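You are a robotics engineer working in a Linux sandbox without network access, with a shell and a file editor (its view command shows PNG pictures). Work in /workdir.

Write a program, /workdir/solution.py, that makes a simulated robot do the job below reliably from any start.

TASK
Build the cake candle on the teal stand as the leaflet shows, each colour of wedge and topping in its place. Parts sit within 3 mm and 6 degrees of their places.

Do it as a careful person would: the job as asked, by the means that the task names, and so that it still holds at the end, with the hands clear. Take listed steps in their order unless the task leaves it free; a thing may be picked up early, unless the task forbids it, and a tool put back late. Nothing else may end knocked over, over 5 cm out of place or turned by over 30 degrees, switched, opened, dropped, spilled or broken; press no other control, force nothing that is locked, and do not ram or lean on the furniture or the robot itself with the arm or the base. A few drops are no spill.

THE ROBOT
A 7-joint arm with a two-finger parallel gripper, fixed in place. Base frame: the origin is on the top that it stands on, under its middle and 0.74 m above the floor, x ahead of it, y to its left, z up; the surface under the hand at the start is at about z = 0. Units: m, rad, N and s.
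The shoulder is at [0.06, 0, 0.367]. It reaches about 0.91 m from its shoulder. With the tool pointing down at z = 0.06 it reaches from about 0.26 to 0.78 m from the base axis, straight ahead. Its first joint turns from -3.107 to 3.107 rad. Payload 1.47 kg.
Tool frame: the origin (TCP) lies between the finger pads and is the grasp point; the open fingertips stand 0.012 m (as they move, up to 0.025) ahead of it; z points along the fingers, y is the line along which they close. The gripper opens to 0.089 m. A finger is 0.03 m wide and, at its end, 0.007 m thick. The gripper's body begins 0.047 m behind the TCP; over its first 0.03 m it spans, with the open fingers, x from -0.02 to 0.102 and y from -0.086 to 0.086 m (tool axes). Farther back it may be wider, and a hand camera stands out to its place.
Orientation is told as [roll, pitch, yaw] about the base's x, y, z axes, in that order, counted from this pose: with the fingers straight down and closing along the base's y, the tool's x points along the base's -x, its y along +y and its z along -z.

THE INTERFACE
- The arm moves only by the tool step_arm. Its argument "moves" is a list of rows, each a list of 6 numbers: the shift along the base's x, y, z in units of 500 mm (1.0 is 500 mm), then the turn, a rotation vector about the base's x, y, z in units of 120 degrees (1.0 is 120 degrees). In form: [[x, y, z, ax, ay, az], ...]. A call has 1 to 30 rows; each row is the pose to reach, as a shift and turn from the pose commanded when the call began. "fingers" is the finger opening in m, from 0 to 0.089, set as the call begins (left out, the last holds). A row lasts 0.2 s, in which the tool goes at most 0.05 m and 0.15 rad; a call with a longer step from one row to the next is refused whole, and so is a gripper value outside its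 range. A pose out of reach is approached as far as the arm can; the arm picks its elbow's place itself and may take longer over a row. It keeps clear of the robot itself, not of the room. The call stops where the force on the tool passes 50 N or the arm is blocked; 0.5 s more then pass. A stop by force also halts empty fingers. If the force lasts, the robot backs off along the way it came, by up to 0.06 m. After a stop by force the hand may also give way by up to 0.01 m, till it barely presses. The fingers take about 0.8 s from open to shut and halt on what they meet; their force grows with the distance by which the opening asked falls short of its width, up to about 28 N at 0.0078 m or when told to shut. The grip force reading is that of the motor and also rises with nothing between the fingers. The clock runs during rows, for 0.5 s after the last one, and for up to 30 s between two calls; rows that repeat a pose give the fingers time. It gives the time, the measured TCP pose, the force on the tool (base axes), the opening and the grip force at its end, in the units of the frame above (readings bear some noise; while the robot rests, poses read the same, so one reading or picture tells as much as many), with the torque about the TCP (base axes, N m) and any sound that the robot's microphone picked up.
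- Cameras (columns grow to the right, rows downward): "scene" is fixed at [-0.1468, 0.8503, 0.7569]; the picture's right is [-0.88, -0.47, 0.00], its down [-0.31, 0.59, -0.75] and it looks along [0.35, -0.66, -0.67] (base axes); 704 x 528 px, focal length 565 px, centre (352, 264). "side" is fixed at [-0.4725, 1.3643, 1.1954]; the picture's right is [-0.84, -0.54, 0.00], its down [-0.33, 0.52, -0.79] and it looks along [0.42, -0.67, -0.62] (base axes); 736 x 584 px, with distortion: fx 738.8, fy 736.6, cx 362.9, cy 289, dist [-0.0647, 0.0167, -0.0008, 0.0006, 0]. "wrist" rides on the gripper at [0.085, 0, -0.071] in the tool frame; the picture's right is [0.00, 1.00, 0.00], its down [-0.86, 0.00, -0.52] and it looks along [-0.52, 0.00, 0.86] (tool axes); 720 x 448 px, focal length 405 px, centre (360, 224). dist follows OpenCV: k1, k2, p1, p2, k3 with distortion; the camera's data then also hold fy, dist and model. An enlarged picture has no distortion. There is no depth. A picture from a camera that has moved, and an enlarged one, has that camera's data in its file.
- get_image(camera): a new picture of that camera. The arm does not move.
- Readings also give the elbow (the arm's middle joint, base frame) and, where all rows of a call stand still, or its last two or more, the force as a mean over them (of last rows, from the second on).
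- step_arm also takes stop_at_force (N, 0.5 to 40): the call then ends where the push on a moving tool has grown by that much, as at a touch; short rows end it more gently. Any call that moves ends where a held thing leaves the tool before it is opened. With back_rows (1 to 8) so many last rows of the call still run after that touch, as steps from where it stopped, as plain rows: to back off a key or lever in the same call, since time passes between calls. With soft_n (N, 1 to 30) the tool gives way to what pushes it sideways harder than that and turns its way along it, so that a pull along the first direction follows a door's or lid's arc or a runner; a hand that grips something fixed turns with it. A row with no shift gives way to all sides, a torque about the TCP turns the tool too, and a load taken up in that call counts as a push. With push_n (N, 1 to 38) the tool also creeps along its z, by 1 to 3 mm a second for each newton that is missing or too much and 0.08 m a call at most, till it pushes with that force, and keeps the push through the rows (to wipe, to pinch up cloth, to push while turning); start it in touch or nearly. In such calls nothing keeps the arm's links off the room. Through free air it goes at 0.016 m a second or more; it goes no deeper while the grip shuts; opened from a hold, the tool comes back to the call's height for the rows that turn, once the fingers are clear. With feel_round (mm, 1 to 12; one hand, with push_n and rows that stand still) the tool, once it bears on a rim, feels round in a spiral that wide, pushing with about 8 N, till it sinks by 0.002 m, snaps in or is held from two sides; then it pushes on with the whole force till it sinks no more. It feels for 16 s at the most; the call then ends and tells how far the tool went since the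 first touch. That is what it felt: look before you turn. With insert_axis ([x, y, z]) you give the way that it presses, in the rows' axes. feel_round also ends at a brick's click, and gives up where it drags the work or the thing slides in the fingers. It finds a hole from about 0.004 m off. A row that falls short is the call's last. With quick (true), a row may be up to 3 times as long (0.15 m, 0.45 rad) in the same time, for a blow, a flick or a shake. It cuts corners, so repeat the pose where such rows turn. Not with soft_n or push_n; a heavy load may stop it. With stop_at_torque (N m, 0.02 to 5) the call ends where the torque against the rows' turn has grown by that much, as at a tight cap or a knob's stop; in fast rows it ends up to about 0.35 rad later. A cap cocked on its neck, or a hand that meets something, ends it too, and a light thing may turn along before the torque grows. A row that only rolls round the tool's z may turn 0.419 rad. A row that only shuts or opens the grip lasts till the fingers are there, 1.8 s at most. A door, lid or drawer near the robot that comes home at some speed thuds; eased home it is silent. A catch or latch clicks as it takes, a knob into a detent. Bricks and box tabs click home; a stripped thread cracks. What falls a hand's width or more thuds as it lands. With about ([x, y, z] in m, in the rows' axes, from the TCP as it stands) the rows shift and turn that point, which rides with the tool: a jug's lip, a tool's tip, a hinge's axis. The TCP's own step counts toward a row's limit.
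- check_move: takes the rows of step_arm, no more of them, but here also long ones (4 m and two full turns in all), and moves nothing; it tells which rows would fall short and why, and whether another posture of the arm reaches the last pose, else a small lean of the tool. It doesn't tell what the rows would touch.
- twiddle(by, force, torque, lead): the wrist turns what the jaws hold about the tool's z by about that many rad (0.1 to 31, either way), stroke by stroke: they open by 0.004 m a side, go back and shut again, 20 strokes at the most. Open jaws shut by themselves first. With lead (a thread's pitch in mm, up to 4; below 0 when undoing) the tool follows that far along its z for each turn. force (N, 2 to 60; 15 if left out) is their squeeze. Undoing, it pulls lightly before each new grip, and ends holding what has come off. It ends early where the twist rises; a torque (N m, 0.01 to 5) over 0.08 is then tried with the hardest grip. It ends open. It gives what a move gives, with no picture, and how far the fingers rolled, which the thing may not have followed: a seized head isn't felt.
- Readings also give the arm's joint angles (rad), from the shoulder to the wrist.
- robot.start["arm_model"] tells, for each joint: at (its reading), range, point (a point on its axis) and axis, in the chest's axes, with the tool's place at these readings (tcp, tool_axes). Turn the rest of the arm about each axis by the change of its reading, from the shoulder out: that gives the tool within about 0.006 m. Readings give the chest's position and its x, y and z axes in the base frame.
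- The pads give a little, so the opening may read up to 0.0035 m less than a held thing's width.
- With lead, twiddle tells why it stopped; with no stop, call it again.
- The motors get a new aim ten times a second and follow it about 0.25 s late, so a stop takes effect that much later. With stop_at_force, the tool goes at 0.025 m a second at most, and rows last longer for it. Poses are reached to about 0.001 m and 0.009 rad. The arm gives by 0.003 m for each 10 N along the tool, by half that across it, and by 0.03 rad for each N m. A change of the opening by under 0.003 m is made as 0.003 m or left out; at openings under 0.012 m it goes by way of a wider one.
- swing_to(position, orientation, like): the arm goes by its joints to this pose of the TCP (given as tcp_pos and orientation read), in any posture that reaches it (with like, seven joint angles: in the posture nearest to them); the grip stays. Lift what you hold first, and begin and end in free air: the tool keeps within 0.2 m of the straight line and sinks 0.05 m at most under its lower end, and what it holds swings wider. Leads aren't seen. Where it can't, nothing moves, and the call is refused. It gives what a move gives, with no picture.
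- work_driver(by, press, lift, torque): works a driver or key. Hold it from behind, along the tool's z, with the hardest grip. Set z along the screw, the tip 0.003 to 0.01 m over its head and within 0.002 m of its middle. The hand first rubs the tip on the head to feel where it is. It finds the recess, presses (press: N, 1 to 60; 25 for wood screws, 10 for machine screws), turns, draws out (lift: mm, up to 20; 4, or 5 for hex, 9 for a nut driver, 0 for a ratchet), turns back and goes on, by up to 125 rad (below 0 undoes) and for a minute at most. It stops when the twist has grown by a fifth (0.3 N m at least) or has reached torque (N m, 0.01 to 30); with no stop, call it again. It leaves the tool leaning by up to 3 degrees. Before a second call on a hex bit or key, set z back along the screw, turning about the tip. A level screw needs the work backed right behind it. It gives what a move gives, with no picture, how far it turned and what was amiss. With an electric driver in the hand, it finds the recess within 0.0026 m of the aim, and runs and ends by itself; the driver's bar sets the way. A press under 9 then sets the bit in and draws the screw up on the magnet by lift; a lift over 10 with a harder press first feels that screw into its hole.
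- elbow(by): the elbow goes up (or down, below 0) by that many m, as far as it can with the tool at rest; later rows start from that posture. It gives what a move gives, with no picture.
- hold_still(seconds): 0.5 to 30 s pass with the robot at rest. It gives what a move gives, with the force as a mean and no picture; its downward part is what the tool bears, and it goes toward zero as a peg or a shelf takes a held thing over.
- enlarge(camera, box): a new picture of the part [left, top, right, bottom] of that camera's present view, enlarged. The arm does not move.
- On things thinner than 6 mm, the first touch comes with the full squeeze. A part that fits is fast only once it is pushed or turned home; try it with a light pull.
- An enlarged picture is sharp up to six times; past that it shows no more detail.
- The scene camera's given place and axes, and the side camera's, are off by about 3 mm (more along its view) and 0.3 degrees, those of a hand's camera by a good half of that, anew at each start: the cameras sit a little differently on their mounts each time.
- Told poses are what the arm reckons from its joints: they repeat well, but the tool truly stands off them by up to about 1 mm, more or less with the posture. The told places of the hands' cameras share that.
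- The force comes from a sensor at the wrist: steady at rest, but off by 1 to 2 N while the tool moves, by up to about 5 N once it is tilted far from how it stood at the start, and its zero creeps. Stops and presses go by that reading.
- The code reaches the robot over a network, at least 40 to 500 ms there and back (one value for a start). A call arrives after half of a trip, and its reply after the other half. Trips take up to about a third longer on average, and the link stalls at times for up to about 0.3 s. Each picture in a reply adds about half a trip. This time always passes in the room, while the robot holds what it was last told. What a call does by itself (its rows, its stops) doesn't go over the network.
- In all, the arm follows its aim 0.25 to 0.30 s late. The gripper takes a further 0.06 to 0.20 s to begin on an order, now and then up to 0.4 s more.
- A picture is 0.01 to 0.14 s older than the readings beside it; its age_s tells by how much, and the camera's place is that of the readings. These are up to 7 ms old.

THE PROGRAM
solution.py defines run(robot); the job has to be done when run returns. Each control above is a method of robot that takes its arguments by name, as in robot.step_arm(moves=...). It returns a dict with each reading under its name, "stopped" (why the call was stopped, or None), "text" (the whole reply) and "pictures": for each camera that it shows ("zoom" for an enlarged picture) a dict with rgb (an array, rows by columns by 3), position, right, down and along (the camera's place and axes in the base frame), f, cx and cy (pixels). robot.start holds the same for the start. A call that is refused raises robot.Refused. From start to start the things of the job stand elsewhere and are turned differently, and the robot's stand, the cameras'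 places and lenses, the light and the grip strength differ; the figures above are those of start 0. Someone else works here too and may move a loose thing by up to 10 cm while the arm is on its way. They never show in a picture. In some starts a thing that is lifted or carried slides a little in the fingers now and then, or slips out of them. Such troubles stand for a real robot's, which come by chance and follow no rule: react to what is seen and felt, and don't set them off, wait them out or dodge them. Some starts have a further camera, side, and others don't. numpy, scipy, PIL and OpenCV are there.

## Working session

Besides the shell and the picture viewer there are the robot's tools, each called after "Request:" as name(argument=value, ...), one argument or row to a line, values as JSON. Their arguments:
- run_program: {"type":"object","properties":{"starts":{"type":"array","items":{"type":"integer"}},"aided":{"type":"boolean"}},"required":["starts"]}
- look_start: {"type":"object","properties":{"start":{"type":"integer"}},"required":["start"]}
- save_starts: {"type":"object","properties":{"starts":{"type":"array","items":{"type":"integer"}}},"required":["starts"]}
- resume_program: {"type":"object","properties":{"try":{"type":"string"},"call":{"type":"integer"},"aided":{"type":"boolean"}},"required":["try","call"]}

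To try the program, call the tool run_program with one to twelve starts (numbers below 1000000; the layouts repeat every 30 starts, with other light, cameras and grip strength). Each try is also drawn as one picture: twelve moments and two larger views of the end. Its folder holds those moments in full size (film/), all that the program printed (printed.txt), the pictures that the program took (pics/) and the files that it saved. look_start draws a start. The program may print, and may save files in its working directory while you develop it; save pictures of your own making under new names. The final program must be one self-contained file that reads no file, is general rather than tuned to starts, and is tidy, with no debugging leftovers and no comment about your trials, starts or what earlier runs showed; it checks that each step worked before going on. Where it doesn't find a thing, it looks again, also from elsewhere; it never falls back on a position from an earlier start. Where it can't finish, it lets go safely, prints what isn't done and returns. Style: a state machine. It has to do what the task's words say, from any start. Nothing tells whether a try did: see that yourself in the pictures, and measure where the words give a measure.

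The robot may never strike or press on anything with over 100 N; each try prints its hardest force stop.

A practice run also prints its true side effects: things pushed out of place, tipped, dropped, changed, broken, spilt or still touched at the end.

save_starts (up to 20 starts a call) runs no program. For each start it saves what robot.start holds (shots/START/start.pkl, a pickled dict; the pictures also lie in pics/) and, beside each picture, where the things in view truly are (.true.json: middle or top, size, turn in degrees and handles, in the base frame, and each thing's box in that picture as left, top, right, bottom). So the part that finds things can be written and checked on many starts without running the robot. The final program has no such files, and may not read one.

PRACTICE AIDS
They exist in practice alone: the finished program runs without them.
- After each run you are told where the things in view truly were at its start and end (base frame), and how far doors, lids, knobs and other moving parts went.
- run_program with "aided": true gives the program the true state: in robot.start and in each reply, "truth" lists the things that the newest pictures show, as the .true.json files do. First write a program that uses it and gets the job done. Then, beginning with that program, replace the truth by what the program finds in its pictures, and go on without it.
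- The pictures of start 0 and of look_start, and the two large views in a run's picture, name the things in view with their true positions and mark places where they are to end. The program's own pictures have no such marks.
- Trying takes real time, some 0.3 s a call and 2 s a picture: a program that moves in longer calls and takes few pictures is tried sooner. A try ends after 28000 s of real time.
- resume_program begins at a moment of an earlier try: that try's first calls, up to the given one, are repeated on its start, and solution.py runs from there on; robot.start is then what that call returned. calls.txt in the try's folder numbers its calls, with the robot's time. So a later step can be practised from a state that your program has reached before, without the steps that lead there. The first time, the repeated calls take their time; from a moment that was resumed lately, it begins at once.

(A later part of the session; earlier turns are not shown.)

```bash
cd /workdir; cat src/m1_shapes.py src/m2_arm.py
```

```text
"""Build the wax cake candle on its stand.

The program is a state machine (class Job).  It finds the parts with the wrist
camera by fitting their shapes to the pictures, plans each transfer against a
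model of the hand, the arm and the table, and looks at every part again before
it is gripped, before it is set down and after it is let go.
Lengths are metres, angles radians, poses 4 x 4 matrices in the base frame.
"""
import enum
import functools
import itertools
from dataclasses import dataclass, field

import cv2
import numpy as np
from scipy import ndimage
from scipy.linalg import block_diag
from scipy.spatial import ConvexHull, KDTree
from scipy.spatial.transform import Rotation

MM = 0.001
DEG = np.pi / 180
EX, EY, EZ = np.eye(3)


# ---------------------------------------------------------------- geometry

def turn(vector):
    """Rotation matrices from rotation vectors."""
    return Rotation.from_rotvec(vector).as_matrix()


def turn_vector(matrix):
    return Rotation.from_matrix(matrix).as_rotvec()


def pose(position=(0, 0, 0), rotation=None):
    result = np.eye(4)
    result[:3, 3] = position
    if rotation is not None:
        result[:3, :3] = rotation
    return result


def flat_pose(x, y, z, yaw):
    return pose((x, y, z), turn(yaw * EZ))


def shifted(poses, shift):
    result = np.array(poses)
    result[..., :3, 3] += shift
    return result


def twist(frame, centre, motion):
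    """A frame after a shift and a turn about a centre, six numbers in all."""
    rotation = turn(motion[3:])
    return pose(centre + motion[:3] - rotation @ centre, rotation) @ frame


def place(poses, points):
    """Points given in the frame of one or many poses, in the outer frame."""
    points = np.asarray(points, float)
    if points.ndim == 1:
        return poses[..., :3, :3] @ points + poses[..., :3, 3]
    return points @ np.swapaxes(poses[..., :3, :3], -1, -2) + poses[..., None, :3, 3]


def norm(vectors):
    return np.linalg.norm(vectors, axis=-1)


def unit(vectors):
    return vectors / np.maximum(norm(vectors), 1e-12)[..., None]


def heading(angle):
    return np.array([np.cos(angle), np.sin(angle), 0.0])


def bearing(vector):
    return np.arctan2(vector[..., 1], vector[..., 0])


def wrap(angle, period=2 * np.pi):
    return (angle + period / 2) % period - period / 2


def yaw_of(frame):
    return bearing(frame[..., :3, 0])


def tilt_of(frame):
    return np.arccos(np.clip(frame[..., 2, 2], -1, 1))


def angle_between(first, second):
    """How far two frames are turned from each other."""
    return norm(turn_vector(first[:3, :3].T @ second[:3, :3]))


def swivel(start, end):
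    """The smallest rotation that takes one direction to another."""
    axis = np.cross(start, end)
    return turn(unit(axis) * np.arctan2(norm(axis), start @ end))


def tipped(rotation, tilt):
    """A rotation after the shortest turn that brings its z to a tilt."""
    return turn((tilt - tilt_of(rotation)) * unit(np.cross(EZ, rotation[:, 2]))) @ rotation


def box(xs, ys, zs):
    """Corners of a box given in millimetres."""
    return np.array(list(itertools.product(xs, ys, zs)), float) * MM


def prism(outline, low, high):
    """Corners of an upright prism given in millimetres."""
    return np.array([(x, y, z) for z in (low, high) for x, y in outline]) * MM


def lathe(profile, sides=20, centre=(0, 0)):
    """Corners of a turned shape from (height, radius) pairs in millimetres."""
    return np.array([(centre[0] + r * np.cos(a), centre[1] + r * np.sin(a), z)
                     for z, r in profile for a in circle(sides)]) * MM


def bands(outline, heights):
    """Points on level lines round an upright prism given in millimetres, each with the
    direction of its line and that of its face."""
    rows = []
    for start, end in itertools.pairwise(np.array([*outline, outline[0]])):
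        along, count = unit(np.r_[end - start, 0]), max(int(norm(end - start) / 3), 1)
        facing = np.cross(along, EZ) * np.sign(np.cross(along, EZ)[:2] @ start)
        rows += [(np.r_[start + (end - start) * (k + 0.5) / count, z] * MM, along, facing)
                 for k in range(count) for z in heights]
    return np.array(rows)


def patches(outline, heights):
    """Small patches that tile an upright prism given in millimetres, cut at some heights:
    their middles, and their outward normals, as long as their shares of the area."""
    outline, rows = np.array(outline), []
    for start, end in zip(outline, np.roll(outline, -1, 0)):
        count = int(norm(end - start) / 7) + 1
        facing = np.cross(np.r_[end - start, 0], EZ) / count
        facing *= np.sign(facing[:2] @ start)
        rows += [(np.r_[start + (end - start) * (k + 0.5) / count, (low + high) / 2],
                  facing * (high - low))
                 for k in range(count) for low, high in itertools.pairwise(heights)]
    cells = square(36, 6)
    rows += [(cell + height * EZ, way * 36 * EZ) for height, way in ((0, -1), (heights[-1], 1))
             for cell in cells[outside(footprint(outline), cells) < 0]]
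    middles, normals = np.swapaxes(rows, 0, 1)
    return middles * MM, normals / norm(normals).sum()


def chunks(count, size):
    return [slice(start, start + size) for start in range(0, count, size)]


def grid(*axes):
    """All points whose coordinates come from the given lists."""
    return np.stack(np.meshgrid(*axes, indexing="ij"), -1).reshape(-1, len(axes))


def span(reach, step):
    count = round(reach / step)
    return np.arange(-count, count + 1) * step


def square(reach, step):
    return grid(span(reach, step), span(reach, step), [0])


def circle(count):
    return np.arange(count) * 2 * np.pi / count


def footprint(points):
    """The sides of the smallest convex patch of table under the points."""
    return ConvexHull(points[:, :2]).equations


def outside(sides, points):
    """How far points lie outside the sides of a footprint."""
    return (points[..., :2] @ sides[:, :2].T + sides[:, 2]).max(-1)


def skin(corners, step):
    """Points about a step apart on the surface of a convex piece."""
    points = []
    for a, b, c in corners[ConvexHull(corners).simplices]:
        count = int(max(norm(a - b), norm(b - c), norm(c - a)) / step * 1.5) + 2
        shares = grid(*[np.linspace(0, 1, count)] * 2)
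        points.append(a + shares[shares.sum(1) < 1.001] @ [b - a, c - a])
    points = np.vstack([corners] + points)
    return points[np.unique(np.round(points / step), axis=0, return_index=True)[1]]


# ---------------------------------------------------------------- the kit

@dataclass(eq=False)
class Kind:
    """A sort of thing.  Its frame has z up its axis and the origin at its foot."""
    name: str
    family: str
    colour: str
    solids: list        # convex pieces that make up its bulk
    painted: list       # convex pieces, or flat faces, that show its colour
    holes: tuple = ()   # flat circles that show dark
    lines: np.ndarray = None    # bands that show on its sides
    facets: tuple = None        # patches that tile a block
    rests: tuple = ()   # rotation vectors of the ways it can lie on a table
    turns: int = 1      # how many times a turn about its axis repeats it; 0 if round
    count: int = 1
    grain: float = 2 * MM
    deck: float = None  # the height at which other things can lie on it
    sockets: tuple = ()     # the mouths of its holes for pegs
    waist: tuple = None     # a topping's height and width where it is widest

    def corners(self):
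        return np.vstack(self.solids)

    def middle(self):
        return (self.solids[0].min(0) + self.solids[0].max(0)) / 2

    def radius(self):
        return norm(self.corners - self.middle).max()

    def walls(self):
        return [np.unique(ConvexHull(s).equations.round(6), axis=0) for s in self.solids]

    def cloud(self):
        return np.vstack([skin(solid, self.grain) for solid in self.solids])

    def tumbled(self, frame):
        """Whether it is a block whose top is no longer what shows best."""
        return self.facets is not None and tilt_of(frame) > 20 * DEG

    def coat(self, frame):
        """The pieces that show its colour in a frame."""
        return self.solids if self.tumbled(frame) else self.painted

    def fall(self, rotation):
        """How far it is from standing; a wedge on its flank has to be turned twice."""
        return tilt_of(rotation) + (self.family == "wedge") * abs(rotation[2, 1])

    def laid(self, rotation):
        """A rotation after the shortest turns that stand it up and lay it in each of its rests."""
        rests = [np.zeros(3), *self.rests]
        if self.family == "wedge":
            return [swivel(rotation @ turn(rest)[2], EZ) @ rotation for rest in rests]
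        return [tipped(rotation, norm(rest)) for rest in rests]

    def settled(self, rotation):
        """The nearest rotation in which it rests on a level."""
        return min(self.laid(rotation), key=lambda laid: angle_between(laid, rotation))

    def resting(self, spot, rotation, height=0.0):
        """The frame in which it is turned so and lies with its middle over a spot."""
        origin = np.r_[spot[:2], 0] - rotation @ self.middle
        origin[2] = height - (self.corners @ rotation[2]).min()
        return pose(origin, rotation)

    def nested(self, socket, rotation):
        """The frame in which a topping is turned so and has its peg, or else its belly, in a hole."""
        rise = -(self.solids[0] @ rotation[2]).min()
        if tilt_of(rotation) < 55 * DEG:
            along = -(rise + SOCKET_CHAMFER) / rotation[2, 2]
        else:
            along, rise = self.waist[0] * MM, rise - SOCKET_CHAMFER
        return pose(socket + np.r_[-along * rotation[:2, 2], rise], rotation)

    def twin(self, frame, like):
        """Of the frames in which it looks as it does in one, the nearest to another."""
        rest = frame[:3, :3].T @ like[:3, :3]
        spin = np.arctan2(rest[1, 0] - rest[0, 1], rest[0, 0] + rest[1, 1])
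        if self.turns:
            spin -= wrap(spin, 2 * np.pi / self.turns)
        return frame @ flat_pose(0, 0, 0, spin)


@dataclass(eq=False)
class Thing:
    kind: Kind
    frame: np.ndarray

    @property
    def middle(self):
        return place(self.frame, self.kind.middle)

    @property
    def upright(self):
        return tilt_of(self.frame) < 25 * DEG

    @property
    def level(self):
        return place(self.frame, self.kind.corners)[:, 2].min()

    @property
    def deck(self):
        """The level at which things can lie on it, if they can."""
        return self.frame[2, 3] + self.kind.deck if self.kind.deck and self.upright else None

    @property
    def sockets(self):
        return [place(self.frame, socket) for socket in self.kind.sockets] if self.upright else []

    def differs(self, other):
        """Whether another thing is tilted otherwise or lies at another height."""
        rolled = self.kind.family == "wedge" and self.frame[2, :3] @ other.frame[2, :3] < 0.9
        return (rolled or self.frame[:3, 2] @ other.frame[:3, 2] < 0.9
                or abs(self.middle[2] - other.middle[2]) > 5 * MM)

    def covers(self, points, margin):
        """Whether points lie over or under its bulk."""
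        return outside(footprint(place(self.frame, self.kind.solids[0])), points) < margin

    def holds(self, points):
        """Whether each point lies inside the thing."""
        local = place(np.linalg.inv(self.frame), points)
        return np.any([(local @ walls[:, :3].T + walls[:, 3]).max(-1) < 0
                       for walls in self.kind.walls], 0)


def screened(eye, things, points):
    """Whether any of the things stands between an eye and each point."""
    hidden = np.zeros(len(points), bool)
    for thing in things:
        inverse = np.linalg.inv(thing.frame)
        start, ends = place(inverse, eye), place(inverse, points)
        near = norm(np.cross(unit(ends - start), thing.kind.middle - start)) < thing.kind.radius
        for walls in thing.kind.walls if near.any() else ():
            outside = walls[:, :3] @ start + walls[:, 3] - 0.7 * MM
            rate = (ends[near] - start) @ walls[:, :3].T + 1e-12
            enter = np.where(rate < 0, -outside / rate, 0).max(1)
            leave = np.where(rate > 0, -outside / rate, 1).min(1)
            hidden[near] |= enter < np.minimum(leave, 1 - 2 * MM / norm(ends[near] - start))
    return hidden


WEDGE_RADIUS = 46.4 * MM
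WEDGE_OUTLINE = [(-23.8, -9.5), (-23.8, 9.5), (-22.0, 11.3)] + [
    (71 * np.cos(a) - 46.8, 71 * np.sin(a)) for a in np.linspace(27.6, -27.6, 9) * DEG
] + [(-22.0, -11.3)]
WEDGE_STRIPES = (10.8, 15.8, 25.8, 29.3)
WEDGE_HOLE = np.array([6.0, 0, 40]) * MM
WEDGE_RESTS = (-90 * DEG * heading(30 * DEG), 90 * DEG * heading(-30 * DEG),
               90 * DEG * EY, -90 * DEG * EY, 169.5 * DEG * EY)
SOCKET_CHAMFER = 1.6 * MM
PEG_LENGTH = 8.9 * MM
PEG = lathe([(0, 2.5), (1, 3.4), (9.5, 3.4)], 12)
STRAWBERRY = lathe([(8.9, 7.5), (11, 10), (15, 11.3), (19, 11.3), (24.2, 10.4), (28.7, 8.3),
                    (32.2, 5.8), (34.4, 3), (35, 1)])
BLUEBERRY = lathe([(8.8, 5), (9.8, 7), (12, 8.8), (15, 9.9), (17.8, 10.2), (20.6, 9.9),
                   (23.6, 8.6), (26.4, 6), (27.4, 3.5)])
SWIRL = lathe([(8.8, 9.2), (12.6, 11.6), (19.6, 10.5), (24.6, 7.5), (29, 3.9), (33, 1)], 16)
CANDLE_SEAT = 68.3 * MM
PETALS = [lathe([(0, 7.5), (11.8, 7.5), (13, 6.3)], 14, 10 * heading(a)[:2]) for a in circle(6)]


def tilts(*degrees):
    return tuple(d * DEG * EY for d in degrees)


def wedge_kind(colour):
    return Kind(colour + " wedge", "wedge", colour,
                [prism(WEDGE_OUTLINE, 0, 40), lathe([(40, 1.2), (47, 1.2)], 6, (-14.5, 0))],
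                [prism(0.985 * np.array(WEDGE_OUTLINE), 39.6, 39.6)],
                [lathe([(38.4, 4.2)], 16, (6, 0))],
                bands(WEDGE_OUTLINE, (0, *WEDGE_STRIPES)),
                patches(WEDGE_OUTLINE, sorted([0, 5.4, 20.8, 34.6, 40, *WEDGE_STRIPES])),
                WEDGE_RESTS, count=2, deck=WEDGE_HOLE[2], sockets=[WEDGE_HOLE])


def topping_kind(name, colour, body, waist, rests):
    return Kind(name, "topping", colour, [body, PEG], [body, PEG], rests=rests, turns=0, count=2,
                waist=waist)


KINDS = {kind.name: kind for kind in (
    wedge_kind("pink"), wedge_kind("brown"), wedge_kind("yellow"),
    Kind("candle", "candle", "white",
         [lathe([(0, 21), (68.3, 21)], 28), lathe([(68.3, 1.3), (90, 1.3)], 6)],
         [lathe([(68.3, 19.6)], 36)], (), bands([20.3 * heading(a)[:2] for a in circle(120)], (0,)),
         patches([21 * heading(a)[:2] for a in circle(20)], np.linspace(0, 68.3, 13)),
         tilts(90), turns=0, deck=CANDLE_SEAT),
    topping_kind("strawberry", "red", STRAWBERRY, (18, 22.9), tilts(122)),
    topping_kind("blueberry", "blue", BLUEBERRY, (17.8, 20), tilts(82, 127)),
    topping_kind("cream swirl", "white", SWIRL, (15.5, 23.4), tilts(53, 93, 128)),
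    Kind("flower", "flower", "purple", [np.vstack(PETALS)],
         PETALS + [lathe([(0, 12), (13, 12)], 6)], [lathe([(11.4, 2.5)], 12)], turns=6),
)}

STAND_FLOOR = 30 * MM
STAND = Kind("stand", "stand", "teal",
             [lathe([(25, 80), (36, 80)], 60), lathe([(0, 50), (25, 50)])],
             [lathe([(26, 77), (29, 80), (34, 80), (36, 78)], 72)], turns=0, grain=3 * MM,
             deck=STAND_FLOOR)
RACK_HOLES = np.array([(x, 0, 18) for x in range(-125, 126, 50)]) * MM
RACK_BAR = box((-150, 150), (-20, 20), (0, 18))
RACK = Kind("rack", "rack", "rack", [RACK_BAR], [RACK_BAR[1::2]],
            [lathe([(-1.6, 4.2)], 16) + hole for hole in RACK_HOLES], turns=2, grain=3 * MM,
            deck=RACK_HOLES[0, 2], sockets=RACK_HOLES)
LEAFLET_FACE = np.array([(x, y, z) for x in (-210, 210) for y, z in ((0, 5), (141, 265))]) * MM
LEAFLET = Kind("leaflet", "leaflet", "white",
               [np.vstack([LEAFLET_FACE, box((-210, 210), (0, 193), (0,))])], [LEAFLET_FACE],
               grain=5 * MM)
WALL_BEHIND_LEAFLET = 0.19
ROBOT = Kind("robot", "robot", "black",
             [box((-140, 140), (-130, 213), (70, 100)), lathe([(0, 90), (70, 90)], 20, (60, 0)),
              lathe([(100, 68), (440, 68)], 16, (60, 0)),
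              lathe([(100, 35), (900, 35)], 10, (-100, 170))], [], grain=6 * MM, deck=0.1)


# ---------------------------------------------------------------- the arm

TOOL_DOWN = np.diag([-1.0, 1.0, -1.0])
FULLY_OPEN = 0.089
CAMERA = pose((0.085, 0, -0.071), turn(-31.1 * DEG * EY) @ turn(90 * DEG * EZ))


def fingertip(opening):
    """How far the fingertips stand ahead of the TCP."""
    return np.sqrt(0.0547 ** 2 - ((opening - 0.017) / 2) ** 2) - 0.0292


def finger_kind(side):
    """One finger's rubber, plate and backing, from the middle of its tip's inner edge."""
    pieces = []
    for half, end, corner, faces in ((13.9, -1.6, 1.5, (0.1, 2.1)), (15.7, -0.6, 3, (2.1, 7.3)),
                                     (8.5, -9.3, 3.5, (5, 13.7))):
        arc = [(half - corner * (1 - np.cos(a)), end - corner * (1 - np.sin(a)))
               for a in np.linspace(0, 90 * DEG, 4)] + [(half, -40)]
        pieces.append(np.array([(way * x, side * y, z) for x, z in arc for way in (1, -1)
                                for y in faces]) * MM)
    return Kind("finger", "finger", "black", pieces, pieces)


FINGERS = {side: finger_kind(side) for side in (1, -1)}


def fingers_at(tool, opening):
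    return [Thing(kind, tool @ pose((0, side * opening / 2, fingertip(opening))))
            for side, kind in FINGERS.items()]


def links_at(tool, opening):
    """The knuckles and links behind the fingers, as the hand's camera sees them."""
    heel = np.array([0, opening / 2, fingertip(opening)])
    corners = np.vstack([heel + box((-11, 13), (5, 22), (-27, -48)),
                         box((-11, 13), (0, 12), (-40, -65)) + (42 * MM + 0.36 * opening) * EY])
    return [Thing(Kind("link", "finger", "black", [corners * (1, side, 1)], []), tool)
            for side in (1, -1)]


class Kinematics:
    """Forward and inverse kinematics for many postures at once."""

    def __init__(self, start):
        model = start["arm_model"]
        chest = pose(start["chest position"], np.array(start["chest axes"]).T)
        self.at = np.array(model["at"])
        self.limits = np.array(model["range"])
        self.points = place(chest, model["point"])
        self.axes = unit(np.array(model["axis"]) @ chest[:3, :3].T)
        self.tool = chest @ pose(model["tcp"], np.array(model["tool_axes"]).T)
        self.shoulder = self.points[1]

    def forward(self, joints):
        """Tool poses, and a point and the direction of each joint's axis."""
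        count = len(joints)
        link = np.tile(np.eye(4), (count, 1, 1))
        points, axes = np.empty((2, count, 7, 3))
        for j in range(7):
            points[:, j] = place(link, self.points[j])
            axes[:, j] = link[:, :3, :3] @ self.axes[j]
            spin = turn((joints[:, j, None] - self.at[j]) * self.axes[j])
            link[:, :3, :3] = link[:, :3, :3] @ spin
            link[:, :3, 3] = points[:, j] - link[:, :3, :3] @ self.points[j]
        return link @ self.tool, points, axes

    def solve(self, goals, seeds=None):
        """Elbow-up postures for tool poses, and which of them reach their pose."""
        if seeds is None:
            joints = np.tile([0, 0.6, 0, 1.9, 0, 0.7, 0], (len(goals), 1))
            joints[:, 0] = bearing(place(goals, (0, 0, -0.25)) - self.shoulder)
            rest = np.swapaxes(self.forward(joints)[0][:, :3, :3], 1, 2) @ goals[:, :3, :3]
            joints[:, 6] = np.arctan2(rest[:, 1, 0] - rest[:, 0, 1], rest[:, 0, 0] + rest[:, 1, 1])
        else:
            joints = np.array(seeds)
        low, high = self.limits[:6].T + [[0.1], [-0.1]]
        low[3] = 0.45
        upright = np.array([0, 0, 1, 0, 0.15, 0, 0])
        for pull in [3e-3] * 6 + [3e-4] * 6 + [1e-5] * 4:
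            tool, points, axes = self.forward(joints)
            error = np.hstack([goals[:, :3, 3] - tool[:, :3, 3], 0.3 * turn_vector(
                goals[:, :3, :3] @ np.swapaxes(tool[:, :3, :3], 1, 2))])
            slopes = np.concatenate([np.cross(axes, tool[:, None, :3, 3] - points), 0.3 * axes], 2)
            normal = slopes @ np.swapaxes(slopes, 1, 2) + np.diag(pull * (upright + 0.3))
            push = slopes @ error[..., None] - (pull * upright * joints)[..., None]
            step = np.linalg.solve(normal, push)[..., 0]
            joints += step / np.maximum(np.abs(step).max(1, keepdims=True) / 0.5, 1)
            joints[:, :6] = np.clip(joints[:, :6], low, high)
        if seeds is None:
            joints[:, 6] = wrap(joints[:, 6])
        good = (norm(error) < 1.5 * MM) & (np.abs(joints[:, 6]) < self.limits[6, 1] - 0.15)
        return joints, good & (joints[:, 5] > -1.2) & (joints[:, 5] < 2.4)


class Arm:
    """Moves the robot and keeps its latest readings."""

    def __init__(self, robot):
        self.robot = robot
        self.kinematics = Kinematics(robot.start)
        self._read(robot.start)
        self.aim = self.tool.copy()

    def _read(self, reply):
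        rotation = Rotation.from_euler("xyz", reply["orientation"]).as_matrix() @ TOOL_DOWN
        self.tool = pose(reply["tcp_pos"], rotation)
        self.joints = np.array(reply["joint angles"])
        self.opening = reply["opening"]
        self.stopped = reply["stopped"]
        self.bumped = "force" in (self.stopped or "") or "block" in (self.stopped or "")
        self.emptied = "left the tool" in (self.stopped or "")

    def _arrive(self, reply, goal):
        self._read(reply)
        arrived = not self.stopped and norm(self.tool[:3, 3] - goal[:3, 3]) < 4 * MM
        self.aim = goal.copy() if arrived else self.tool.copy()
        return arrived

    def swing(self, goal, joints):
        """Go by the joints to a pose; tells whether the tool got there."""
        angles = Rotation.from_matrix(goal[:3, :3] @ TOOL_DOWN).as_euler("xyz")
        try:
            reply = self.robot.swing_to(position=goal[:3, 3].tolist(),
                                        orientation=angles.tolist(), like=joints.tolist())
        except self.robot.Refused:
            steps = int(np.abs(joints - self.joints).sum() / 0.05) + 2
            tools = [*self.kinematics.forward(np.linspace(self.joints, joints, steps)[1:])[0], goal]
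            return all(self.follow(tools[chunk]) for chunk in chunks(len(tools), 20))
        return self._arrive(reply, goal)

    def follow(self, tools, **options):
        """Go through poses, one a row; tells whether the tool got to the last."""
        rows = [np.r_[(tool - self.aim)[:3, 3] / 0.5,
                      turn_vector(tool[:3, :3] @ self.aim[:3, :3].T) / (120 * DEG)].tolist()
                for tool in tools]
        try:
            return self._arrive(self.robot.step_arm(moves=rows, **options), tools[-1])
        except self.robot.Refused:
            return False

    def slide(self, goal, speed=0.1, rests=0, **options):
        """Go straight to a pose; tells whether the tool got there."""
        motion = np.r_[(goal - self.aim)[:3, 3], turn_vector(goal[:3, :3] @ self.aim[:3, :3].T)]
        count = int(np.clip(np.ceil(max(norm(motion[:3]) / (0.2 * speed), norm(motion[3:]) / 0.1)),
                            1, 30 - rests))
        return self.follow([twist(self.aim, self.aim[:3, 3], motion * min(k / count, 1))
                            for k in range(1, count + rests + 1)], **options)

    def lower(self, goal, way, touch, beyond=0.0):
        """Come slowly down a way to a pose, or a little beyond, till the tool meets something;
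        tells how far short of the pose it ended."""
        back = unit(way)
        halt = shifted(goal, 12 * MM * back)
        if self.slide(halt, 0.02, stop_at_force=touch):
            offset = halt @ np.linalg.inv(self.tool)
            self.slide(offset @ shifted(goal, -beyond * back), 0.006, stop_at_force=touch)
        return (self.tool - goal)[:3, 3] @ back

    def fingers(self, opening):
        return self.slide(self.aim, rests=2, fingers=float(np.clip(opening, 0, FULLY_OPEN)))
```

```bash
cd /workdir; cat src/m3_view.py
```

```text
# ---------------------------------------------------------------- pictures

# Each colour is a line from lit to shaded in (log R/G, log G/B, log G), counted
# from the colour of the table in the same picture, with its spread about that line.
SHADES = {
    "wood": (0.030, [(-0.03, -0.06, 0.3), (0, 0, 0), (0.05, 0.12, -0.5), (0.08, 0.17, -1.2),
                     (0, 0, -1.2), (0, 0, 0)]),
    "rack": (0.025, [(0.06, 0.02, 0.15), (0.15, 0.19, -0.55), (0.2, 0.24, -1.1)]),
    "white": (0.035, [(-0.14, -0.3, 0.5), (-0.09, -0.19, 0.2), (-0.04, -0.11, -0.4),
                      (-0.11, -0.25, -0.6), (-0.11, -0.25, 0.1)]),
    "black": (0.055, [(-0.15, -0.33, -0.8), (-0.08, -0.2, -1.6), (0, -0.15, -3)]),
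    "brown": (0.040, [(-0.02, -0.28, -0.3), (0.2, -0.12, -1.15), (0.27, -0.02, -1.7)]),
    "pink": (0.060, [(0.2, -0.42, 0.2), (0.42, -0.5, -0.3), (0.45, -0.3, -0.9)]),
    "yellow": (0.045, [(-0.03, 0.22, 0.35), (0.03, 0.66, 0.1), (0.09, 0.75, -0.6)]),
    "red": (0.120, [(0.75, -0.15, -0.8), (1.25, -0.3, -1.5), (1.0, 0, -2.3)]),
    "blue": (0.070, [(-0.12, -0.62, -0.5), (-0.28, -0.88, -0.9), (-0.15, -0.65, -1.8)]),
    "purple": (0.050, [(0.02, -0.6, 0.1), (0.12, -0.73, -0.3), (0.16, -0.62, -1.1)]),
    "teal": (0.045, [(-0.25, -0.28, 0.5), (-0.32, -0.26, 0.1), (-0.34, -0.2, -1.0)]),
}
COLOURS = list(SHADES) + ["other"]
# What the sponge of a wedge may be taken for, and whether the glaze is the richer in colour.
SPONGE = {"pink": ("brown",), "brown": ("red", "rack")}
RICHER_GLAZE = {"pink": 1, "yellow": 1, "brown": -1}
SHADE_LOW = np.array([-0.8, -1.3, -3.0])
SHADE_STEP = np.array([0.0125, 0.0125, 0.1])
SHADE_CELLS = np.array([192, 192, 40])


@functools.cache
def colour_table():
    """The number of the nearest colour for each cell of the colour space."""
    scale = np.array([1, 0.75, 0.2], np.float32)
    cells = (np.indices(SHADE_CELLS).reshape(3, -1).T + 0.5) * SHADE_STEP + SHADE_LOW
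    cells = cells.astype(np.float32) * scale
    least = np.full(len(cells), 5.0, np.float32)
    table = np.full(len(cells), COLOURS.index("other"), np.uint8)
    for number, (spread, line) in enumerate(SHADES.values()):
        for start, end in itertools.pairwise(np.array(line, np.float32) * scale):
            share = np.clip((cells - start) @ (end - start) / norm(end - start) ** 2, 0, 1)
            distance = norm(cells - start - share[:, None] * (end - start)) / spread
            table[distance < least] = number
            least = np.minimum(least, distance)
    return table.reshape(SHADE_CELLS)


def label_colours(rgb):
    """The number of the colour of each pixel."""
    smooth = cv2.GaussianBlur(rgb.astype(np.float32), (0, 0), 0.8)
    red, green, blue = np.moveaxis(np.log(smooth + 4), 2, 0)
    shades = np.dstack([red - green, green - blue, green])
    some = shades[::4, ::4].reshape(-1, 3)
    wooden = np.all((some > (0.03, 0.2, 4.0)) & (some < (0.3, 0.58, 5.5)), 1)
    shades -= np.median(some[wooden], 0) if wooden.sum() > 200 else (0.15, 0.32, 5.0)
    clipped = smooth[..., 0] > 247
    shades[clipped, 0] = np.maximum(shades[clipped, 0], np.minimum(shades[clipped, 1] / 2, 0))
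    cell = np.clip(((shades - SHADE_LOW) / SHADE_STEP).astype(int), 0, SHADE_CELLS - 1)
    return colour_table()[cell[..., 0], cell[..., 1], cell[..., 2]]


class View:
    """A picture of the wrist camera, with the colour of each pixel."""

    def __init__(self, picture, mount, tool, opening):
        self.tool, self.fingers = tool, fingers_at(tool, opening)
        axes = np.array([picture[name] for name in ("right", "down", "along")]).T
        self.told = pose(picture["position"], turn(turn_vector(axes)))
        self.camera = self.told @ mount
        self.focal = picture["f"]
        self.centre = np.array([picture["cx"], picture["cy"]]) - 0.5
        self.rgb = np.ascontiguousarray(picture["rgb"])
        self.size = np.array(self.rgb.shape[1::-1])
        self.labels = label_colours(self.rgb)
        self.shielded = self.paint(self.fingers, 3) | self.paint(links_at(tool, opening), 6)

    @property
    def eye(self):
        return self.camera[:3, 3]

    def mask(self, *colours):
        return np.isin(self.labels, [COLOURS.index(c) for c in colours]).astype(np.uint8)

    def depth(self, points):
        return np.maximum((points - self.eye) @ self.camera[:3, 2], 5 * MM)

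    def project(self, points):
        across = (points - self.eye) @ self.camera[:3, :2]
        return self.centre + self.focal * across / self.depth(points)[..., None]

    def rays(self, pixels):
        return (pixels - self.centre) / self.focal @ self.camera[:3, :2].T + self.camera[:3, 2]

    def on_level(self, pixels, height):
        """Where the rays through pixels meet a level."""
        rays = self.rays(pixels)
        return self.eye + rays * (height - self.eye[2]) / np.minimum(rays[..., 2:], -0.05)

    def pick(self, image, pixels):
        cell = np.clip(np.rint(pixels), 0, self.size - 1).astype(int)
        return image[cell[..., 1], cell[..., 0]]

    def frames(self, pixels, border=3):
        return np.all((pixels > border) & (pixels < self.size - 1 - border), -1)

    def shows(self, pixels):
        """Whether pixels are in the picture and not on the hand."""
        return self.frames(pixels) & (self.pick(self.shielded, pixels) == 0)

    def hides(self, things, points):
        return screened(self.eye, things, points)

    def polygon(self, corners):
        """The corners that bound a convex piece in the picture, in order, and their pixels."""
        pixels = self.project(corners)
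        order = cv2.convexHull(pixels.astype(np.float32), returnPoints=False)[:, 0]
        return corners[order], pixels[order]

    def outline(self, frame, pieces, count):
        """Points along the joint outline of convex pieces, their pixels and outward normals."""
        polygons = [self.polygon(place(frame, piece)) for piece in pieces]
        sides = [np.roll(pixels, -1, 0) - pixels for _, pixels in polygons]
        normals = [unit(side[:, ::-1] * (1, -1)) for side in sides]
        step = max(sum(norm(side).sum() for side in sides) / count, 1.0)
        found = []
        for k, (corners, _) in enumerate(polygons):
            ends = np.r_[0, np.cumsum(norm(sides[k]))]
            along = np.interp(np.arange(step / 2, ends[-1], step), ends, np.arange(len(ends)))
            side = along.astype(int)
            points = corners[side] + (along - side)[:, None] * (
                np.roll(corners, -1, 0) - corners)[side]
            pixels = self.project(points)
            free = np.ones(len(points), bool)
            for other, (_, bounds) in enumerate(polygons):
                if other != k:
                    free &= (pixels @ normals[other].T
                             - np.sum(bounds * normals[other], 1)).max(1) > 0.7
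            found.append((points[free], pixels[free], normals[k][side][free]))
        return [np.concatenate(column) for column in zip(*found)]

    def paint(self, things, margin):
        """A mask of the pixels that the things cover."""
        image = np.zeros(self.labels.shape, np.uint8)
        for thing in things:
            for solid in thing.kind.solids:
                pixels = self.polygon(place(thing.frame, solid))[1]
                cv2.fillConvexPoly(image, np.clip(pixels, -3e4, 3e4).round().astype(np.int32), 1)
        return cv2.dilate(image, np.ones((2 * margin + 1,) * 2))


# ---------------------------------------------------------------- fitting shapes to pictures

ARM_ERROR = 0.7 * MM        # how far two views may disagree
SHAPE_ERROR = 0.3 * MM      # how far an outline may lie from its model's
# How many degrees a part may pitch, roll and spin between the pads.
LOOSENESS = {"wedge": (3.5, 0.3, 0.5), "candle": (2.5, 0.3, 0.5), "topping": (1, 2, 2),
             "flower": (2, 0.3, 8)}


def match(kind, frame, views, others=(), shifts=np.zeros((1, 3)), slack=1.5 * MM):
    """For each shift of a frame and each view: the share of the outline that is in sight,
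    and how much more of the kind's colour lies just inside it than just outside."""
    middle = place(frame, kind.middle)
    sights, scores = np.zeros((2, len(shifts), len(views)))
    sponge = ("white", *SPONGE.get(kind.colour, ())) if kind.tumbled(frame) else ()
    numbers = [COLOURS.index(colour) for colour in (kind.colour, *sponge)]
    for k, view in enumerate(views):
        gap = max(slack * view.focal / view.depth(middle), 1.5)
        moves = (view.project(middle + shifts) - view.project(middle))[:, None]
        shares = []
        for pieces, side in ((kind.coat(frame), -1), (kind.solids, 1)):
            points, pixels, normals = view.outline(frame, pieces, 60)
            samples = pixels + side * gap * normals + moves
            seen = view.shows(samples) & ~view.hides(others, points)
            if side > 0:
                alike = [other for other in others if other.kind.colour == kind.colour]
                seen &= ~view.hides(alike, view.on_level(pixels + gap * normals, 0))
            coloured = np.isin(view.pick(view.labels, samples), numbers[:1] if side > 0 else numbers)
            shares.append((coloured & seen).sum(1) / (seen.sum(1) + 1))
            if side < 0:
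                sights[:, k] = seen.sum(1) / max(len(points), 1)
        scores[:, k] = shares[0] - shares[1]
    return sights, scores


def agreement(sights, scores):
    """One score for all views, which is lower where little was in sight."""
    return np.sum(sights * scores, -1) / np.maximum(sights.sum(-1) + 0.05, 0.7)


def best_match(kind, frames, views, others, shifts, **options):
    """The shifted frame that agrees best with the views, and its score."""
    scores = np.array([agreement(*match(kind, frame, views, others, shifts, **options))
                       for frame in frames])
    best = np.argmax(scores.max(1))
    plateau = scores[best] > scores[best].max() - 0.02
    return shifted(frames[best], shifts[plateau].mean(0)), scores[best].max()


def features(thing, view):
    """Where a thing should show edges: points, their pixels, the edges' normals in the
    picture, and which of them are on its outline."""
    kind, rotation = thing.kind, thing.frame[:3, :3]
    found = [view.outline(thing.frame, kind.coat(thing.frame), 160)]
    if (view.eye - thing.middle) @ rotation[:, 2] > 0:
        found += [view.outline(thing.frame, [hole], 20) for hole in kind.holes]
    if kind.lines is not None and view.depth(thing.middle) < 0.2 + 0.2 * kind.tumbled(thing.frame):
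        points = place(thing.frame, kind.lines[:, 0])
        facing = np.sum(unit(view.eye - points) * (kind.lines[:, 2] @ rotation.T), 1) > 0.25
        pixels = view.project(points)
        along = unit(view.project(points + MM * kind.lines[:, 1] @ rotation.T) - pixels)
        found.append((points[facing], pixels[facing], along[facing, ::-1] * (1, -1)))
    points, pixels, normals = (np.concatenate(column) for column in zip(*found))
    return points, pixels, normals, np.arange(len(points)) < len(found[0][0])


def edges(thing, view, others, reach):
    """Colour edges near a thing's features: the points, how many pixels each moves across
    its edge for a shift in space and for a swelling, how far off the edge is and how clear."""
    points, pixels, normals, outer = features(thing, view)
    seen = view.frames(pixels, 6) if thing in view.fingers else view.shows(pixels)
    seen &= ~view.hides(others, points)
    if seen.sum() < 8:
        return np.zeros((0, 3)), np.zeros((0, 3)), np.zeros(0), np.zeros(0), np.zeros(0)
    points, pixels, normals, outer = points[seen], pixels[seen], normals[seen], outer[seen]
    offsets = span(reach + 1.5, 0.5)
    samples = pixels[:, None] + offsets[:, None] * normals[:, None]
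    beside = normals[:, None, ::-1] * (1, -1)
    profile = sum(cv2.remap(view.rgb, (samples + k * beside).astype(np.float32), None,
                            cv2.INTER_LINEAR).astype(float) for k in (-1, 0, 1)) / 3
    change = profile[:, 4:] - profile[:, :-4]
    contrast = norm(change - 0.6 * change.mean(2, keepdims=True))
    offsets = offsets[2:-2]
    peaks = (contrast[:, 1:-1] >= contrast[:, :-2]) & (contrast[:, 1:-1] > contrast[:, 2:])
    merit = peaks * np.sqrt(contrast[:, 1:-1]) * np.exp(-0.5 * (offsets[1:-1] / reach) ** 2)
    rows, peak = np.arange(len(points)), merit.argmax(1) + 1
    before, top, after = (contrast[rows, peak + k] for k in (-1, 0, 1))
    offset = offsets[peak] + 0.25 * np.clip(
        (after - before) / np.maximum(2 * top - before - after, 1e-6), -1, 1)
    clear = np.clip((top - 4) / 12, 0, 1) * (merit.max(1) > 0)
    outward = np.sum(normals * (pixels - view.centre), 1, keepdims=True)
    slopes = np.hstack([view.focal * normals, -outward]) @ view.camera[:3, :3].T
    depth = view.depth(points)
    return points, slopes / depth[:, None], outer * view.focal / depth, offset, clear


def robust_step(slopes, offsets, weights, so_far):
    """Least squares that heeds outliers little, for unknowns of unit spread."""
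    step, trust = np.zeros(len(so_far)), weights
    for spread in (1.5, 1.0, 0.7, 0.7):
        trust = weights / (1 + ((offsets - slopes @ step) / spread) ** 2)
        weighted = slopes.T * trust
        step = np.linalg.solve(weighted @ slopes + np.eye(len(step)), weighted @ offsets - so_far)
    return step, trust


def freedom(shifts=(), turns=()):
    """The motions a fit may make, each as long as it is likely."""
    return np.array([np.r_[s, 0, 0, 0] for s in shifts] + [np.r_[0, 0, 0, t] for t in turns]).T


def refine(things, views, others, motions):
    """Moves things as one body onto the edges in the views, above all the first; tells what
    share of their features found an edge."""
    starts, centre = [thing.frame for thing in things], things[0].middle
    amounts = np.zeros(motions.shape[1])
    for reach in (4, 3, 2.5, 2.5):
        found, errors = [], []
        for view, thing in itertools.product(views, things):
            points, slopes, swells, offsets, clear = edges(
                thing, view, [t for t in (*others, *things) if t is not thing], reach)
            found.append((np.hstack([slopes, np.cross(points - things[0].middle, slopes)]),
                          offsets, clear))
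            errors.append(np.c_[ARM_ERROR * (view is not views[0]) * slopes, SHAPE_ERROR * swells])
        slopes, offsets, clear = (np.concatenate(column) for column in zip(*found))
        step, trust = robust_step(np.hstack([slopes @ motions, block_diag(*errors)]), offsets,
                                  0.3 * clear, np.r_[amounts, np.zeros(4 * len(errors))])
        amounts += step[:len(amounts)]
        for thing, start in zip(things, starts):
            thing.frame = twist(start, centre, motions @ amounts)
    return trust.sum() / 0.3 / max(len(trust), 30)


def refine_best(things, views, others, motions, starts):
    """Like refine, but begun after each of several motions; keeps the fit that comes out best."""
    fits = []
    for start in starts:
        copies = [Thing(t.kind, twist(t.frame, things[0].middle, start)) for t in things]
        quality = refine(copies, views, others, motions)
        fits.append((quality - 15 * norm(start[:3]) - 0.04 * start[3:].any(), quality, copies))
    _, quality, copies = max(fits, key=lambda fit: fit[0])
    for thing, copy in zip(things, copies):
        thing.frame = copy.frame
    return quality


def fit_held(part, view):
    """Finds how a part has slid and turned between the pads; tells how well it then fits."""
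    closing = view.tool[:3, 1]
    level = unit(np.cross(closing, EZ))
    up = np.cross(level, closing)
    pitch, roll, spin = LOOSENESS[part.kind.family]
    motions = freedom((0.9 * MM * level, 1.2 * MM * up, 0.3 * MM * closing),
                      (pitch * DEG * closing, roll * DEG * level, spin * DEG * up))
    turns = [np.zeros(3)] + [way * 2 * spread * DEG * axis for way in (1, -1)
                             for spread, axis in ((pitch, closing), (spin, up)) if spread > 2]
    starts = [np.r_[(aside * level - sink * up) * MM, twirl] for aside, sink, twirl
              in itertools.product((0, 1.8, -1.8), (0, 2.5, -2.5, 5, 7.5), turns)]
    return refine_best([part], [view], view.fingers, motions, starts)


def calibrate(views):
    """How the camera truly sits on the hand, from the outline of the fingers in the views."""
    spreads = np.array([1.5, 1.5, 3, 2, 2, 2]) * MM

    def remount(amounts):
        mount = twist(np.eye(4), np.zeros(3), amounts * spreads)
        for view in views:
            view.camera = view.told @ mount
        return mount

    def finger_edges(view, finger, reach):
        points, slopes, _, offsets, clear = edges(finger, view, (), reach)
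        clear *= place(np.linalg.inv(finger.frame), points)[:, 2] > -0.03
        moved = np.hstack([slopes @ view.told[:3, :3],
                           np.cross(points - view.eye, slopes) @ view.told[:3, :3]])
        return -moved * spreads, offsets, 0.1 * clear

    fits = []
    for depth in (0, -1.7, 1.7):
        amounts = np.r_[depth * EZ, 0, 0, 0]
        for reach in (14, 10, 6, 4, 3, 2):
            remount(amounts)
            found = [finger_edges(view, finger, reach) for view in views for finger in view.fingers]
            step, trust = robust_step(*map(np.concatenate, zip(*found)), amounts)
            amounts += step
        fits.append((trust.sum(), amounts))
    return remount(max(fits, key=lambda fit: fit[0])[1])
```

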